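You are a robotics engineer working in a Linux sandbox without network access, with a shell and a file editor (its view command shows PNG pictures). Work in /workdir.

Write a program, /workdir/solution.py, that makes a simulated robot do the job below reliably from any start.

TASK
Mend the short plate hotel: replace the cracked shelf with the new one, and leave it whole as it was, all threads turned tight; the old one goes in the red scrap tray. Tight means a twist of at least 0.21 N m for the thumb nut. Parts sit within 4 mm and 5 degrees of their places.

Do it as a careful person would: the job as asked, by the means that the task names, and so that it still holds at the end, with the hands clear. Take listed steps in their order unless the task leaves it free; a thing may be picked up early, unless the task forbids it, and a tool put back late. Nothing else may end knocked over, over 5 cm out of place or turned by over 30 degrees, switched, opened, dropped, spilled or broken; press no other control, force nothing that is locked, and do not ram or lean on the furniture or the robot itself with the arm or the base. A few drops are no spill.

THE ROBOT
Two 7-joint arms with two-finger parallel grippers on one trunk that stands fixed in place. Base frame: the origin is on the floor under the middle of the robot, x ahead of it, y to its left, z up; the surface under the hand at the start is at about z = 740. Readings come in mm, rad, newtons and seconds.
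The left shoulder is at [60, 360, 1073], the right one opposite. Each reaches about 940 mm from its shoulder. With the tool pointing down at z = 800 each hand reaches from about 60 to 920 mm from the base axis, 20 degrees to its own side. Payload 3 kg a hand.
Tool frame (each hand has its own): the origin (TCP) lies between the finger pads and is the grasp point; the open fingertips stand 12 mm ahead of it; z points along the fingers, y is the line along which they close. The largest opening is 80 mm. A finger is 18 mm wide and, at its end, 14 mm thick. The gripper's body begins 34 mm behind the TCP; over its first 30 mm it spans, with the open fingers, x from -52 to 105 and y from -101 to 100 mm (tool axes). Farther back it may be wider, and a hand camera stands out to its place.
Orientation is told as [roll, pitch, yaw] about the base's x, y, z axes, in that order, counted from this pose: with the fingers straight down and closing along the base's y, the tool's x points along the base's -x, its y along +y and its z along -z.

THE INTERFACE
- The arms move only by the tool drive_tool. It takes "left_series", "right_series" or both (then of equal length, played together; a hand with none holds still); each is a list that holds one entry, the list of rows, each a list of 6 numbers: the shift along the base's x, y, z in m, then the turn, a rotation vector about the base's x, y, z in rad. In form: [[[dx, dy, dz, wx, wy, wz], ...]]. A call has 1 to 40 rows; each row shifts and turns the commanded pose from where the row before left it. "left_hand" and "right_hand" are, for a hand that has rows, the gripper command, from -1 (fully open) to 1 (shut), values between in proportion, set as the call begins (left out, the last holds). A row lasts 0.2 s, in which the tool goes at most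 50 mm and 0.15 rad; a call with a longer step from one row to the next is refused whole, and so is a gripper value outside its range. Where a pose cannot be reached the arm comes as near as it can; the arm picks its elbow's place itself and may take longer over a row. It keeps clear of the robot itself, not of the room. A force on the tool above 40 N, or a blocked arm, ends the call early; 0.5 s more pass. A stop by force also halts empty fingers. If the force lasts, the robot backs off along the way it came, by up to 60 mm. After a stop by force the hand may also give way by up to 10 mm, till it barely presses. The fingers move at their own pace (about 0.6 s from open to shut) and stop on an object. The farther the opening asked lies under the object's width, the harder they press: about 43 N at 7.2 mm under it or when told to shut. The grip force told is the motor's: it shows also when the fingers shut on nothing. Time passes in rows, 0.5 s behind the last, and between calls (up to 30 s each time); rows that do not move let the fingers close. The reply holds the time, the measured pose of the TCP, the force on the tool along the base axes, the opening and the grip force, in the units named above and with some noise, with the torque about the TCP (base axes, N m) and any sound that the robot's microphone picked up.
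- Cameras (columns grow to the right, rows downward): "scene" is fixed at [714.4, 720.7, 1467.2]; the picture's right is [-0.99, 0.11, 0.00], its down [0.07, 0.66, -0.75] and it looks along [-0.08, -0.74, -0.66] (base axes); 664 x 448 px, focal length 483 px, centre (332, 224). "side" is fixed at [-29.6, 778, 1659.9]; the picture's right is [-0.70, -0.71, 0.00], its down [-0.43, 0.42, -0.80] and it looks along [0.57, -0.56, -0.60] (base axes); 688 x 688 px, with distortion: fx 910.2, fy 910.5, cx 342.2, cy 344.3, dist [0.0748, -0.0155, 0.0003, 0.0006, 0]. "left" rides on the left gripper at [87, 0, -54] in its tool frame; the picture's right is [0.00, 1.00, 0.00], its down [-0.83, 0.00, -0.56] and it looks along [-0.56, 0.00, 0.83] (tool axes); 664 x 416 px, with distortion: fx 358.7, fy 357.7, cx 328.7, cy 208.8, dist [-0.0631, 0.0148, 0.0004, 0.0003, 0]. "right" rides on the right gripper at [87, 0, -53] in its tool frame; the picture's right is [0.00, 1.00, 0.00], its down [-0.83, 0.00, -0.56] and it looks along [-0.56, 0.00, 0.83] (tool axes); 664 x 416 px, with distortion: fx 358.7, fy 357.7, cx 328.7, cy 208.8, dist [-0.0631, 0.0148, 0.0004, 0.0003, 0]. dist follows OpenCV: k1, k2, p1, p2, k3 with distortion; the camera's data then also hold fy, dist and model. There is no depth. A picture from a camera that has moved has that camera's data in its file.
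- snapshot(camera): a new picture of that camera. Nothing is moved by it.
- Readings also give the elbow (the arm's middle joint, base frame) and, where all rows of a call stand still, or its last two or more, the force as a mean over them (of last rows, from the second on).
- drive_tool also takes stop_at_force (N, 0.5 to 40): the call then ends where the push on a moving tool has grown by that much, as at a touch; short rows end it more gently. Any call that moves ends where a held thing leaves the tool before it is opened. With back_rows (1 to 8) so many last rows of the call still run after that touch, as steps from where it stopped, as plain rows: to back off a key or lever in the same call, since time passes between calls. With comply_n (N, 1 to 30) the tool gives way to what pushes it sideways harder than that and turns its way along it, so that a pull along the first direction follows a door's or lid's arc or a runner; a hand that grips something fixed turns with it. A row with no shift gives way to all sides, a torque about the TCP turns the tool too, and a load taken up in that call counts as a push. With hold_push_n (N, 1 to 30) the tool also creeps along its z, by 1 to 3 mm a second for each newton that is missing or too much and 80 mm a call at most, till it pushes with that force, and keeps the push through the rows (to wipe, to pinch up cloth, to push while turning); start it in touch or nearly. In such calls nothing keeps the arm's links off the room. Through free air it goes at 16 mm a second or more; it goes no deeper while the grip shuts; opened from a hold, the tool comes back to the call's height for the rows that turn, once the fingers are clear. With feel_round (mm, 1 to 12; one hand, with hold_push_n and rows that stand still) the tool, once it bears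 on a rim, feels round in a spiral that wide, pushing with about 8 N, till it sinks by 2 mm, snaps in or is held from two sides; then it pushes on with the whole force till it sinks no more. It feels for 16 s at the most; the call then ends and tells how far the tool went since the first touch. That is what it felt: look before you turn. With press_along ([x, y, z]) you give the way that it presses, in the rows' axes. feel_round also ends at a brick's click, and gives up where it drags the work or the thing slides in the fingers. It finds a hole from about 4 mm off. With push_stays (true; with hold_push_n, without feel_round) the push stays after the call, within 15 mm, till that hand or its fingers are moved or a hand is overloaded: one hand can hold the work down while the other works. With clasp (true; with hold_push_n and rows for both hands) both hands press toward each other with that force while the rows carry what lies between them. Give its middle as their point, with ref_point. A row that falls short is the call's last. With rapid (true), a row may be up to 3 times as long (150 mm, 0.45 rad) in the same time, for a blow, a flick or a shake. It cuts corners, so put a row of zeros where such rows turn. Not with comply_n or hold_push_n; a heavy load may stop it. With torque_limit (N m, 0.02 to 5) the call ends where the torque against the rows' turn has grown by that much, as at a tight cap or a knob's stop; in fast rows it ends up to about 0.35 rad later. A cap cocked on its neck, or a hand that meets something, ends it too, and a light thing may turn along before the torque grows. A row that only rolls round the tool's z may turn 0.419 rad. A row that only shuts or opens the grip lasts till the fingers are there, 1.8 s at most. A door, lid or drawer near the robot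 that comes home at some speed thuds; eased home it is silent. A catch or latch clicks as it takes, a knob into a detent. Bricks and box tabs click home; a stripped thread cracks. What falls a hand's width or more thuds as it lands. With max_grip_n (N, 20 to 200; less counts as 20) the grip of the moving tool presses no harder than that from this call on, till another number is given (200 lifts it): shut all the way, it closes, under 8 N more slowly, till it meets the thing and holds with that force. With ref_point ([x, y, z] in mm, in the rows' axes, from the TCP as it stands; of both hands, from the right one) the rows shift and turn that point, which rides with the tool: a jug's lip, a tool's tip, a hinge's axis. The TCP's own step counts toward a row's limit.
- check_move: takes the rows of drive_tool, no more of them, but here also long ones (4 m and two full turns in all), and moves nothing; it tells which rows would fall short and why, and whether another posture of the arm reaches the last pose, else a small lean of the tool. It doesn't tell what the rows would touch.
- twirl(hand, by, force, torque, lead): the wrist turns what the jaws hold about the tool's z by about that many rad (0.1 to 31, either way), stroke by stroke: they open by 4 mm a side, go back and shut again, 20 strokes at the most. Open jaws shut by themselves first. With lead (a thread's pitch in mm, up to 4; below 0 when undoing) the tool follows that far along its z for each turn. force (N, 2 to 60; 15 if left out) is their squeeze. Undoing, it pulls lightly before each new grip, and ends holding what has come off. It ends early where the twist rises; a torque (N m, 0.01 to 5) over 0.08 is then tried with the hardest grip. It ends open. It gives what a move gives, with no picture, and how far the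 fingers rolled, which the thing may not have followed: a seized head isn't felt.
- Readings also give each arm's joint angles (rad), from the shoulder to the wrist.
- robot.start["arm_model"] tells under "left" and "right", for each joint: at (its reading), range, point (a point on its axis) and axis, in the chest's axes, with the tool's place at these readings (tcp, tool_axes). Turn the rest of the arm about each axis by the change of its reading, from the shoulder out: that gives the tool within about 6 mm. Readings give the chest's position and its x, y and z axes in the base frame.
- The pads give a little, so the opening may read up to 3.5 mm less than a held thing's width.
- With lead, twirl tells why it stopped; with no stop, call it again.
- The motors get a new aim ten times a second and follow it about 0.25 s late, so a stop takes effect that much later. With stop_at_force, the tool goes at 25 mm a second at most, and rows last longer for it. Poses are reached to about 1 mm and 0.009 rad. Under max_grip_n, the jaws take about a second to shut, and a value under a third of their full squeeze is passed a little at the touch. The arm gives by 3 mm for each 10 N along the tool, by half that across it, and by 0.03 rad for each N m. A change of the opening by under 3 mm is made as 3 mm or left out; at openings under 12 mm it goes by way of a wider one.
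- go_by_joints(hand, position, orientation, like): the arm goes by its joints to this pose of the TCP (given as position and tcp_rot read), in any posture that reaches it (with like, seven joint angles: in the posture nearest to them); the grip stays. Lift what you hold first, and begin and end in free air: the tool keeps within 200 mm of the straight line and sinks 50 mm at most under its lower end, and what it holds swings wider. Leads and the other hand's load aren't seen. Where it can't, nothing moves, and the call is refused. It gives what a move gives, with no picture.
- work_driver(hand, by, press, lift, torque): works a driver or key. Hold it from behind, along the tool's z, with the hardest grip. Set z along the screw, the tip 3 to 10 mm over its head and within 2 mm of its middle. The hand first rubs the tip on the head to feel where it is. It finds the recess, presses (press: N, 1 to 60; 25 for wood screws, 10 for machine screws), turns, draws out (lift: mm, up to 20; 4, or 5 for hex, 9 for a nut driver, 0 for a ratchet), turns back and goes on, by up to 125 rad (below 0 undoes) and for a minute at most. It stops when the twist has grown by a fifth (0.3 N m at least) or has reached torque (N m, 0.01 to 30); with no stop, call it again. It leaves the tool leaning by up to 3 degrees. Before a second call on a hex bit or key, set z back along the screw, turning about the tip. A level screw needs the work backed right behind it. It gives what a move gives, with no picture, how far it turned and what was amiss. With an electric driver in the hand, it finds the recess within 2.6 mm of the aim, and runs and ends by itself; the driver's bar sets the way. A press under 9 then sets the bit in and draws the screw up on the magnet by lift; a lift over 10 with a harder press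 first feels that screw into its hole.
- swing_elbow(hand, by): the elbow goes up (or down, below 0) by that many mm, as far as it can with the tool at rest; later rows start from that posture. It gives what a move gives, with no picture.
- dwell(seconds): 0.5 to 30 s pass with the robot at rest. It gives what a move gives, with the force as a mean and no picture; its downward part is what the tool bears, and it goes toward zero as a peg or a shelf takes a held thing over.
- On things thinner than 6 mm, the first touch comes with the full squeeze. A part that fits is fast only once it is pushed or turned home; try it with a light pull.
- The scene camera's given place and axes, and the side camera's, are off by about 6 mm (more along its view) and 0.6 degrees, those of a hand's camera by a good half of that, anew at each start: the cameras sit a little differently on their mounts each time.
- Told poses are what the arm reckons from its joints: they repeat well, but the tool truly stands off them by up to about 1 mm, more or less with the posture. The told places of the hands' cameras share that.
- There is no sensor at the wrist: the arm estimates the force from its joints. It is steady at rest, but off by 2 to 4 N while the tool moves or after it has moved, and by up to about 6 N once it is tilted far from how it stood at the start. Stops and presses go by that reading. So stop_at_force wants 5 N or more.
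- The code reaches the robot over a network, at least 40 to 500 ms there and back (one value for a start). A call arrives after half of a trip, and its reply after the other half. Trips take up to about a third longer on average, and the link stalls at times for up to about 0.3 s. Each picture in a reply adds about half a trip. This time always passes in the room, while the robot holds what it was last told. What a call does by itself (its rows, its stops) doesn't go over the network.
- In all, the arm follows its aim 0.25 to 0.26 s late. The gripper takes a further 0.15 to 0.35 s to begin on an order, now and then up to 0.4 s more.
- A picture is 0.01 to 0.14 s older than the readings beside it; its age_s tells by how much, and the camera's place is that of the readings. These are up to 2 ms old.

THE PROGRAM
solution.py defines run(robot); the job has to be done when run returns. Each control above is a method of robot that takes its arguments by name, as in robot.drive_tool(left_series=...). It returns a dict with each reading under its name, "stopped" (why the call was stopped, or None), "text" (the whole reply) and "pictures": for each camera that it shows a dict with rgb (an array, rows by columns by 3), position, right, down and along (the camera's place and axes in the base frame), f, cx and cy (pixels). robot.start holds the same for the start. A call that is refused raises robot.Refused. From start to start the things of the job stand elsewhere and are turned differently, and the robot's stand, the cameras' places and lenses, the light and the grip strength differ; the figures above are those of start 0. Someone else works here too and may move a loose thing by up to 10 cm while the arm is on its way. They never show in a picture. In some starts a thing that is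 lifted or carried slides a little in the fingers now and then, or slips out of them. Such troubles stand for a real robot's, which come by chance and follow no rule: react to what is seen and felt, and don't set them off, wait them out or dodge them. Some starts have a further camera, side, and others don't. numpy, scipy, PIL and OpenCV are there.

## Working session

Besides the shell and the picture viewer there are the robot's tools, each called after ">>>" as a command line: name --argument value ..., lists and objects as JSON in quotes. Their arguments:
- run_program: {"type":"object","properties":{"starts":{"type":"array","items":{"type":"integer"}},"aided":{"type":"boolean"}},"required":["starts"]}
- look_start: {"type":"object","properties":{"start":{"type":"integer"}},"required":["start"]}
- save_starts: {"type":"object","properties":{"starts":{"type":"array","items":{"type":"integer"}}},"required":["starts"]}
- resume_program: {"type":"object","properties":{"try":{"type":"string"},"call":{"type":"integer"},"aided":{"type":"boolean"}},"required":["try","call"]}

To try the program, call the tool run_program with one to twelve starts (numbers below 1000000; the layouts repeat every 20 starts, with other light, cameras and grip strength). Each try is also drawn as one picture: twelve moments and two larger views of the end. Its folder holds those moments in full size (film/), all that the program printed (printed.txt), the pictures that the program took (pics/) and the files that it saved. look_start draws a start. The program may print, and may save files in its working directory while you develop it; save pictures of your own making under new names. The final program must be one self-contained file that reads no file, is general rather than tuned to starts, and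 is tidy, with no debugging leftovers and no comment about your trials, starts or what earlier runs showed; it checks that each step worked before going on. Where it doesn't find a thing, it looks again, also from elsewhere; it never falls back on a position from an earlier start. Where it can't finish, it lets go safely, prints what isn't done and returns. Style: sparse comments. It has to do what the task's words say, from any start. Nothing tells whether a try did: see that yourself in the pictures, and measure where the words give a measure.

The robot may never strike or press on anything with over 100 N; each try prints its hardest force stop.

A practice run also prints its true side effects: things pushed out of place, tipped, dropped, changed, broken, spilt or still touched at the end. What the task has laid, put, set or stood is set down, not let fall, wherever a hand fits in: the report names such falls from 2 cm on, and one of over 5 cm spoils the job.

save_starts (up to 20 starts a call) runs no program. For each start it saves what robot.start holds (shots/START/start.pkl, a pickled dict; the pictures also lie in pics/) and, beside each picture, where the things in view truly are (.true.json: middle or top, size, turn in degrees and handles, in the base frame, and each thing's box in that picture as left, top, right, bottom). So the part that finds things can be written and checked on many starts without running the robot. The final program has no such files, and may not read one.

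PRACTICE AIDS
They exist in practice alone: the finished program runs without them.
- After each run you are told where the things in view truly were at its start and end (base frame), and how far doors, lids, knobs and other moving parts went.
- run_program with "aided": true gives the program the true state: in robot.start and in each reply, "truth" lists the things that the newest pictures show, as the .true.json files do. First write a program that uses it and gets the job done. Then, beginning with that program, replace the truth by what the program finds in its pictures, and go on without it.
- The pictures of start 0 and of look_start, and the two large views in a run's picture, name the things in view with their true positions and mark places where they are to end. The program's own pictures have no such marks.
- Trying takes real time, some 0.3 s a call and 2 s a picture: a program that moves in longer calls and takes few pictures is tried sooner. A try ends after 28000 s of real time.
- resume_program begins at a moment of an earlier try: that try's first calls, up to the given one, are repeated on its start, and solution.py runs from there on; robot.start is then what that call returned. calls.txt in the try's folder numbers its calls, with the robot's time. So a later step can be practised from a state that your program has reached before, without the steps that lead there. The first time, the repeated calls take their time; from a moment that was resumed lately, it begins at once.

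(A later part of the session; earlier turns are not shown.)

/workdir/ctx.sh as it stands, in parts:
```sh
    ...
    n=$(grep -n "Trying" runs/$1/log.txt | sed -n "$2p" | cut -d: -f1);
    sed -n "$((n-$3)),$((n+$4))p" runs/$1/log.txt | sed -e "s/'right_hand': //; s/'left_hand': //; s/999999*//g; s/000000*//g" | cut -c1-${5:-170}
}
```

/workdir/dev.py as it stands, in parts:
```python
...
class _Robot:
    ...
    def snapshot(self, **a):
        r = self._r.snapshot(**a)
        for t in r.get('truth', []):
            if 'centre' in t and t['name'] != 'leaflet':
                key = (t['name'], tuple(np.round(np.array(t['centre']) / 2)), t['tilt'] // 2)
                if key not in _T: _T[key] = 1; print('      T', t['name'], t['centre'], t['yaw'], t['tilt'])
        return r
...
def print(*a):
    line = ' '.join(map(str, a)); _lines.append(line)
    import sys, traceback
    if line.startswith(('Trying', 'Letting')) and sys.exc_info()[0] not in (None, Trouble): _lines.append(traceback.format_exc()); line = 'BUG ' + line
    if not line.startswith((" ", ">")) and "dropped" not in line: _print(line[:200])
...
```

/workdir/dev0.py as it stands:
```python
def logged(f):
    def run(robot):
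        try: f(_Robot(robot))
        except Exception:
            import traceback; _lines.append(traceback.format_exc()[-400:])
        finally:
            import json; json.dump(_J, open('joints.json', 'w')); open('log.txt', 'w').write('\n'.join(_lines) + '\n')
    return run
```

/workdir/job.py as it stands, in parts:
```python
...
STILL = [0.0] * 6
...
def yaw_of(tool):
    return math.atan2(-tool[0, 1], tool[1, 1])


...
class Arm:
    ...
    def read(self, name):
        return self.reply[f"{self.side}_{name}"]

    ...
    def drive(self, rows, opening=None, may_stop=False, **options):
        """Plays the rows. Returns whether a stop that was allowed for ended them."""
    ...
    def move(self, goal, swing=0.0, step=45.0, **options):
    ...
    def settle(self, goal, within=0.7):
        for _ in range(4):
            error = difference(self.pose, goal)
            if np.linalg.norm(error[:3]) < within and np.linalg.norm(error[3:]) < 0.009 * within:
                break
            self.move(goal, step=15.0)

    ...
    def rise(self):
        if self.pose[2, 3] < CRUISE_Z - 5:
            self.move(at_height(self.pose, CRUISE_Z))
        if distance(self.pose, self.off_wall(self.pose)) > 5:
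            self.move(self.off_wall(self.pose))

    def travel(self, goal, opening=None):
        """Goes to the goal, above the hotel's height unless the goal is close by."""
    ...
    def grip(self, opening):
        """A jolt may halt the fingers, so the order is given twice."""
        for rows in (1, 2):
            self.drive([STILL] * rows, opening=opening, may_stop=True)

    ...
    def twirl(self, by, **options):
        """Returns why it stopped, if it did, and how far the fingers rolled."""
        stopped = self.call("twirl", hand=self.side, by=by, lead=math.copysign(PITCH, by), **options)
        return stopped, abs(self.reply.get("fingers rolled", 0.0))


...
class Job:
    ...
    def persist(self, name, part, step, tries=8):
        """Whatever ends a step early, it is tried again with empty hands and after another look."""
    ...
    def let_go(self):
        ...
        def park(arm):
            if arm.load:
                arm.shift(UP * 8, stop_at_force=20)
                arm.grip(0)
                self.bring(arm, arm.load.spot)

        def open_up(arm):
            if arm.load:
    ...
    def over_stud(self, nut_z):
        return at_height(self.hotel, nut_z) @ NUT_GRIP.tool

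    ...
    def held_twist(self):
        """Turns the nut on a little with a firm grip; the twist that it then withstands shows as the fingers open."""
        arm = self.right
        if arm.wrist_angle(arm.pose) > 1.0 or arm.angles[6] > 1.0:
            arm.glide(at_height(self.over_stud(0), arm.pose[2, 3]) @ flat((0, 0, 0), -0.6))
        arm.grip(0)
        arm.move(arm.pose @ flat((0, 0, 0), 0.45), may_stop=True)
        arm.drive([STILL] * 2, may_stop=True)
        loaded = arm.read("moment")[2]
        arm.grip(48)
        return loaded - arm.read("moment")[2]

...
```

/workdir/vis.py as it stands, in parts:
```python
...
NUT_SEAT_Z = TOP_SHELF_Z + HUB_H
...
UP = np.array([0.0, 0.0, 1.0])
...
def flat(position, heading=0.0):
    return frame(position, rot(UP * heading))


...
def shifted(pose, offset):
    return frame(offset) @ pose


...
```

View /workdir/runs/036_start49/film.png

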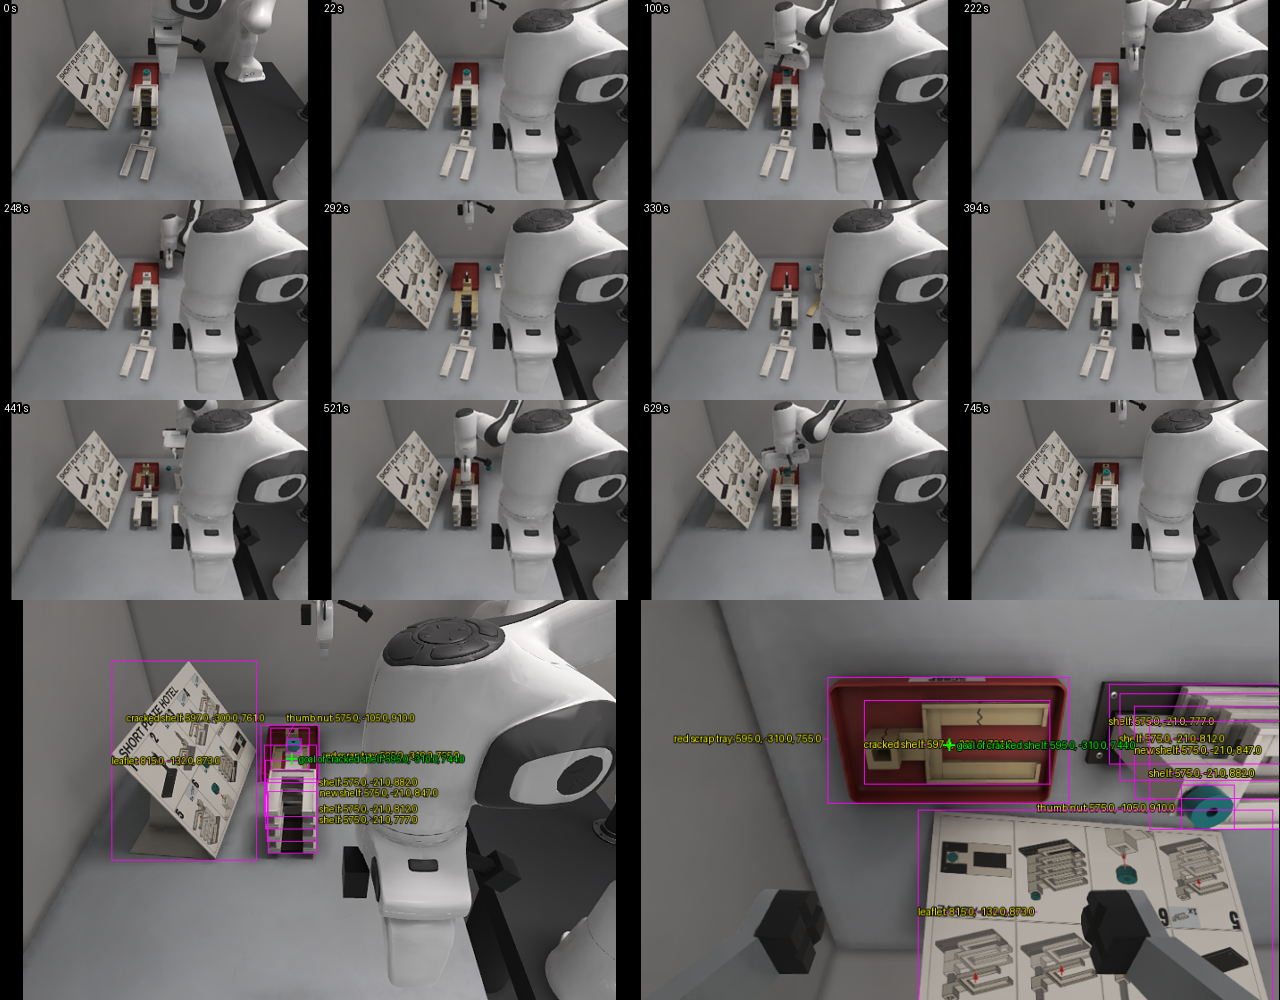

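```bash
cd /workdir; python3 - <<'P'
s=open('job.py').read()
s=s.replace('''        """Turns the nut on a little with a firm grip; the twist that it then withstands shows as the fingers open."""''','''        """Turns the nut on a little with a firm grip. The twist counts from the higher of two idle readings."""''')
s=s.replace('''        arm.grip(0)
        arm.move(arm.pose @ flat((0, 0, 0), 0.45), may_stop=True)
''','''        arm.grip(0)
        idle = arm.read("moment")[2]
        arm.move(arm.pose @ flat((0, 0, 0), 0.45), may_stop=True)
''')
s=s.replace('return loaded - arm.read("moment")[2]','return loaded - max(idle, arm.read("moment")[2])')
open('job.py','w').write(s)
P
cat > exp6.py <<'P'

@logged
def run(robot):
    J = Job(robot); arm = J.right
    J.persist('hotel', None, J.find_hotel)
    def yaw():
        r = robot._r.snapshot(camera='right')
        return [t['yaw'] for t in r['truth'] if t['name'] == 'thumb nut']
    tool = J.over_stud(NUT_SEAT_Z - 1)
    arm.travel(shifted(tool, UP * 45), opening=58); arm.move(tool, stop_at_force=10); arm.settle(tool)
    arm.grip(0); out = [f'start {yaw()} {arm.read("moment")[2]:.2f}']
    for step, n in ((-0.2, 6), (0.1, 18)):
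        for i in range(n):
            arm.move(arm.pose @ flat((0, 0, 0), step), may_stop=True); arm.drive([STILL] * 2)
            out.append(f'{math.degrees(yaw_of(arm.pose)):.0f}/{yaw()[0]:.0f}/{arm.read("moment")[2]:.2f}')
        print('hand/nut/M', *out); out = []
        arm.grip(48); print('open', arm.read("moment")[2], yaw()); arm.grip(0)
    arm.grip(48); arm.twirl(-5, force=25); arm.grip(48); print('undone', yaw())
    for i in range(3):
        s, r = arm.twirl(8, force=20, torque=0.3); print('twirl', s, r, yaw())
        if s: break
    for i in range(5): print('held', round(J.held_twist(), 2), yaw())
    arm.rise()
P
cat vis.py job.py dev.py dev0.py exp6.py > solution.py; python3 -c "import solution"
```

```text
(no output)
```

>>> run_program --starts '[44,48]' --aided true

```text
start 44: the program ran to its end; ended at 218 s after 145 calls; force stops 0; side effects: none; picture: runs/037_start44/film.png
truly, at the start (base frame, mm): shelf middle [575.0, -21.0, 777.0], turned -90.0 degrees; shelf middle [575.0, -21.0, 812.0], turned -90.0 degrees; new shelf middle [483.0, 268.0, 757.0], turned -144.0 degrees; shelf middle [575.0, -21.0, 882.0], turned -90.0 degrees; thumb nut middle [575.0, -105.0, 910.0], turned -90.0 degrees; cracked shelf middle [575.0, -21.0, 847.0], turned -90.0 degrees; scrap top [595.0, -310.0, 744.0], turned -90.0 degrees; red scrap tray middle [595.0, -310.0, 755.0], turned -90.0 degrees
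truly, at the end (base frame, mm): shelf middle [575.0, -21.0, 777.0], turned -90.0 degrees; shelf middle [575.0, -21.0, 812.0], turned -90.0 degrees; new shelf middle [483.0, 268.0, 757.0], turned -144.0 degrees; shelf middle [575.0, -21.0, 882.0], turned -90.0 degrees; thumb nut middle [575.0, -105.0, 909.0], turned -128.0 degrees; cracked shelf middle [575.0, -21.0, 847.0], turned -90.0 degrees; scrap top [595.0, -310.0, 744.0], turned -90.0 degrees; red scrap tray middle [595.0, -310.0, 755.0], turned -90.0 degrees; green well insert middle [540.0, 492.0, 753.0], turned -90.0 degrees; blue well insert middle [540.0, 420.0, 753.0], turned -90.0 degrees; yellow well insert middle [540.0, 565.0, 753.0], turned -90.0 degrees; blue well insert middle [615.0, 492.0, 753.0], turned -90.0 degrees; green well insert middle [615.0, 420.0, 753.0], turned -90.0 degrees; leaflet middle [911.0, -25.0, 873.0], turned -94.0 degrees; yellow well insert middle [615.0, 565.0, 753.0], turned -90.0 degrees; deep lid middle [725.0, 495.0, 764.0], turned -88.0 degrees
hand/nut/M start [-90.0] 0.13 12/-79/0.08 23/-67/0.15 34/-56/0.16 46/-44/0.07 57/-33/0.09 69/-21/0.07
open 0.09 [-21.0]
hand/nut/M 63/-27/0.04 57/-33/0.05 52/-39/0.16 46/-44/0.20 40/-50/-0.01 35/-56/0.06 29/-61/-0.06 23/-67/0.09 17/-73/0.04 12/-79/0.14 6/-85/0.22 0/-90/0.11 -6/-96/0.08 -11/-101/0.02 -17/-107/0.09 -23/-
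open 0.02 [-125.0]
undone [162.0]
twirl the twist at the wrist rose to the torque asked for 3.403 [-49.0]
held 0.42 [-73.0]
held 0.45 [-95.0]
held 0.12 [-104.0]
held 0.45 [-119.0]
held 0.08 [-128.0]

start 48: the program ran to its end; ended at 194 s after 145 calls; force stops 0; side effects: none; picture: runs/037_start48/film.png
truly, at the start (base frame, mm): shelf middle [575.0, -121.0, 777.0], turned -90.0 degrees; shelf middle [575.0, -121.0, 812.0], turned -90.0 degrees; new shelf middle [610.0, 206.0, 757.0], turned -12.0 degrees; shelf middle [575.0, -121.0, 882.0], turned -90.0 degrees; thumb nut middle [575.0, -205.0, 910.0], turned -90.0 degrees; cracked shelf middle [575.0, -121.0, 847.0], turned -90.0 degrees; scrap top [595.0, -410.0, 744.0], turned -90.0 degrees
truly, at the end (base frame, mm): shelf middle [575.0, -121.0, 777.0], turned -90.0 degrees; shelf middle [575.0, -121.0, 812.0], turned -90.0 degrees; new shelf middle [610.0, 206.0, 757.0], turned -12.0 degrees; shelf middle [575.0, -121.0, 882.0], turned -90.0 degrees; thumb nut middle [575.0, -205.0, 909.0], turned -127.0 degrees; cracked shelf middle [575.0, -121.0, 847.0], turned -90.0 degrees; scrap top [595.0, -410.0, 744.0], turned -90.0 degrees; leaflet middle [836.0, -155.0, 873.0], turned -86.0 degrees; red scrap tray middle [595.0, -410.0, 755.0], turned -90.0 degrees; blue well insert middle [540.0, 320.0, 753.0], turned -90.0 degrees; green well insert middle [540.0, 392.0, 753.0], turned -90.0 degrees; yellow well insert middle [540.0, 465.0, 753.0], turned -90.0 degrees; green well insert middle [615.0, 320.0, 753.0], turned -90.0 degrees; blue well insert middle [615.0, 392.0, 753.0], turned -90.0 degrees; yellow well insert middle [615.0, 465.0, 753.0], turned -90.0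 degrees; deep lid middle [725.0, 395.0, 764.0], turned -88.0 degrees
hand/nut/M start [-90.0] 0.02 11/-79/0.26 22/-67/-0.01 34/-56/0.11 46/-44/0.11 57/-33/-0.05 68/-21/0.01
open -0.06 [-21.0]
hand/nut/M 63/-27/0.16 57/-33/-0.06 51/-39/0.09 46/-44/0.10 40/-50/0.20 34/-56/0.18 28/-61/0.04 23/-67/0.05 17/-73/0.00 11/-79/0.08 6/-84/0.10 -0/-90/0.05 -6/-96/0.11 -12/-102/-0.01 -17/-107/0.06 -23/
open 0.1 [-124.0]
undone [162.0]
twirl the twist at the wrist rose to the torque asked for 3.578 [-58.0]
held 0.39 [-83.0]
held 0.08 [-103.0]
held 0.31 [-105.0]
held 0.33 [-127.0]
held 0.17 [-127.0]
```

```bash
cd /workdir; for s in 44 48; do grep "hand/nut" runs/037_start$s/log.txt | tail -1; n=$(grep -n "undone" runs/037_start$s/log.txt | cut -d: -f1); sed -n "$((n-3)),\$p" runs/037_start$s/log.txt | sed -e "s/999999*//g; s/000000*//g" | sed -E 's/ e-?[0-9]+//; s/ q[-0-9.,]+//; s/drive \[[^]]*\]//' | grep -v "  T \|= held" | cut -c1-150; done | head -90
```

```text
hand/nut/M 63/-27/0.04 57/-33/0.05 52/-39/0.16 46/-44/0.20 40/-50/-0.01 35/-56/0.06 29/-61/-0.06 23/-67/0.09 17/-73/0.04 12/-79/0.14 6/-85/0.22 0/-90/0.11 -6/-96/0.08 -11/-101/0.02 -17/-107/0.09 -23/-113/0.04 -29/-119/0.08 -34/-125/0.15
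    r 142 twirl [ 575.  -104.6  914.9] y1.25 F[-0.3, 0.4, -0.5] M0.03 w48.4 by=-5 lead=-1.25 force=25 ['fingers rolled: -4.992']
    r 143  y1.25 F[-0.3, 0.3, -0.5] M0.02 w48.4 _hand=-0.2 
    r 145  y1.25 F[-0.3, 0.3, -0.5] M0.03 w48.4 _hand=-0.2 
undone [162.0]
    r 173 twirl [ 574.9 -104.9  914. ] y1.52 F[-0.5, -0.4, -0.3] M-0.04 w48.7 by=8 lead=1.25 force=20 orque=0.3 ['fingers rolled: 3.403', 'stopped: th
twirl the twist at the wrist rose to the torque asked for 3.403 [-49.0]
    r 175  y1.52 F[-0.5, -0.3, -0.4] M-0.04 w30.5 _hand=1.0 
    r 176  y1.52 F[0.0, -0.1, -0.4] M-0.07 w30.5 _hand=1.0 
    r 178  y1.08 F[0.7, -0.2, 0.3] M0.50 w30.5  
    r 179  y1.08 F[0.9, 0.3, 0.2] M0.49 w30.5  
    r 180  y1.06 F[0.7, 0.4, 1.1] M0.10 w47.5 _hand=-0.2 
    r 182  y1.06 F[0.7, 0.4, 1.1] M0.07 w47.5 _hand=-0.2 
held 0.42 [-73.0]
    r 184  y1.06 F[4.6, 1.6, 1.1] M0.04 w30.6 _hand=1.0 
    r 185  y1.06 F[-0.1, 0.8, 3.8] M0.13 w30.5 _hand=1.0 
    r 186  y0.63 F[-0.3, -0.7, -1.1] M0.69 w30.6  
    r 188  y0.63 F[0.7, -0.1, -1.2] M0.58 w30.6  
    r 189  y0.61 F[0.3, -0.9, -1.7] M0.07 w47.6 _hand=-0.2 
    r 190  y0.61 F[0.2, -0.9, -1.6] M0.05 w47.6 _hand=-0.2 
held 0.45 [-95.0]
    r 192  y0.62 F[-1.0, -1.7, -0.2] M0.10 w30.8 _hand=1.0 
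    r 193  y0.62 F[1.2, -0.4, -1.7] M0.09 w30.8 _hand=1.0 
    r 195  y0.17 F[-1.1, -0.1, -1.3] M0.33 w31.2  
    r 196  y0.17 F[-0.6, -0.3, -1.5] M0.21 w31.2  
    r 198  y0.16 F[-1.1, 0.5, -1.6] M0.08 w48.2 _hand=-0.2 
    r 199  y0.16 F[-1.0, 0.5, -1.6] M0.08 w48.2 _hand=-0.2 
held 0.12 [-104.0]
    r 201  y0.16 F[-2.0, -0.4, 0.0] M0.05 w31.1 _hand=1.0 
    r 202  y0.16 F[-2.5, -0.6, -0.2] M0.05 w31.1 _hand=1.0 
    r 204  y-0.26 F[1.8, -0.2, 0.2] M0.73 w30.6  
    r 205  y-0.27 F[2.5, 0.9, 0.2] M0.54 w30.6  
    r 206  y-0.28 F[1.0, -0.9, -0.1] M0.10 w47.6 _hand=-0.2 
    r 207  y-0.28 F[1.0, -0.9, -0.1] M0.09 w47.6 _hand=-0.2 
held 0.45 [-119.0]
    r 210  y-0.28 F[1.3, -0.8, -0.1] M0.22 w30.7 _hand=1.0 
    r 211  y-0.28 F[3.0, -0.2, 0.0] M0.16 w30.7 _hand=1.0 
    r 212  y-0.73 F[-1.3, -1.1, -0.9] M0.29 w31.4  
    r 214  y-0.73 F[-1.9, -1.2, -0.5] M0.24 w31.4  
    r 215  y-0.73 F[-1.2, -1.9, -1.3] M0.09 w48.3 _hand=-0.2 
    r 216  y-0.73 F[-1.3, -1.9, -1.3] M0.08 w48.3 _hand=-0.2 
held 0.08 [-128.0]
    r 218  y-0.73 F[-0.7, 0.3, 0.5] M0.05 w48.3  
hand/nut/M 63/-27/0.16 57/-33/-0.06 51/-39/0.09 46/-44/0.10 40/-50/0.20 34/-56/0.18 28/-61/0.04 23/-67/0.05 17/-73/0.00 11/-79/0.08 6/-84/0.10 -0/-90/0.05 -6/-96/0.11 -12/-102/-0.01 -17/-107/0.06 -23/-113/0.08 -29/-119/0.04 -35/-124/0.13
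    r 123 twirl [ 574.9 -205.4  915.2] y1.25 F[1.1, 2.0, 0.1] M0.11 w48.6 by=-5 lead=-1.25 force=25 ['fingers rolled: -4.992']
    r 124  y1.25 F[1.2, 2.0, 0.1] M0.13 w48.6 _hand=-0.2 
    r 125  y1.25 F[1.2, 2.0, 0.1] M0.13 w48.6 _hand=-0.2 
undone [162.0]
    r 154 twirl [ 575.3 -204.9  914. ] y1.32 F[1.2, 1.6, -0.7] M-0.03 w48.6 by=8 lead=1.25 force=20 orque=0.3 ['fingers rolled: 3.578', 'stopped: the 
twirl the twist at the wrist rose to the torque asked for 3.578 [-58.0]
    r 156  y1.32 F[1.3, 1.6, -0.7] M-0.01 w30.4 _hand=1.0 
    r 157  y1.32 F[1.3, 1.7, -0.7] M-0.02 w30.4 _hand=1.0 
    r 158  y0.88 F[-0.4, 1.4, 1.3] M0.66 w30.4  
    r 160  y0.88 F[-0.1, 1.5, 1.0] M0.54 w30.4  
    r 161  y0.87 F[0.8, 2.3, 0.3] M0.15 w48.6 _hand=-0.2 
    r 162  y0.87 F[0.8, 2.3, 0.3] M0.15 w48.6 _hand=-0.2 
held 0.39 [-83.0]
    r 163  y0.87 F[0.3, 1.9, 0.7] M0.16 w30.4 _hand=1.0 
    r 164  y0.87 F[1.6, 2.5, 0.4] M0.24 w30.4 _hand=1.0 
    r 166  y0.42 F[0.7, 1.7, 0.3] M0.35 w31.1  
    r 167  y0.42 F[-0.9, 1.3, 0.8] M0.32 w31.1  
    r 168  y0.41 F[0.1, 2.1, 0.5] M-0.07 w47.9 _hand=-0.2 
    r 169  y0.41 F[0.1, 2.1, 0.4] M-0.08 w47.9 _hand=-0.2 
held 0.08 [-103.0]
    r 171  y0.42 F[-0.3, 1.7, 1.2] M0.05 w31.1 _hand=1.0 
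    r 172  y0.42 F[2.0, 2.6, 0.5] M-0.01 w31.1 _hand=1.0 
    r 173  y-0.02 F[-3.1, -0.2, 0.8] M0.42 w30.4  
    r 174  y-0.02 F[-3.8, 1.0, 2.3] M0.30 w30.4  
    r 176  y-0.02 F[0.1, 1.2, -1.4] M0.01 w48.6 _hand=-0.2 
    r 177  y-0.02 F[0.1, 1.3, -1.3] M-0.01 w48.6 _hand=-0.2 
held 0.31 [-105.0]
    r 179  y-0.02 F[-1.7, 0.7, 0.6] M0.02 w30.4 _hand=1.0 
    r 180  y-0.02 F[0.7, 1.7, -1.4] M0.04 w30.4 _hand=1.0 
    r 182  y-0.47 F[1.3, 1.3, 2.0] M0.60 w30.8  
    r 183  y-0.47 F[0.3, 0.6, 3.5] M0.47 w30.8  
    r 184  y-0.48 F[1.0, 1.6, 1.9] M0.13 w47.9 _hand=-0.2 
    r 185  y-0.48 F[0.9, 1.6, 1.8] M0.14 w47.9 _hand=-0.2 
held 0.33 [-127.0]
    r 186  y-0.48 F[-1.8, 0.7, 4.2] M0.14 w30.8 _hand=1.0 
    r 188  y-0.48 F[-0.9, 0.8, 3.7] M0.20 w30.8 _hand=1.0 
    r 189  y-0.92 F[-1.8, 2.0, 2.7] M0.58 w30.4  
    r 190  y-0.92 F[1.8, 3.1, 0.5] M0.37 w30.4  
    r 192  y-0.92 F[-0.2, 1.2, 0.6] M-0.04 w48.6 _hand=-0.2 
    r 193  y-0.92 F[-0.1, 1.2, 0.6] M-0.03 w48.6 _hand=-0.2 
held 0.17 [-127.0]
    r 194  y-0.93 F[1.6, 0.0, 0.6] M-0.01 w48.6  
```

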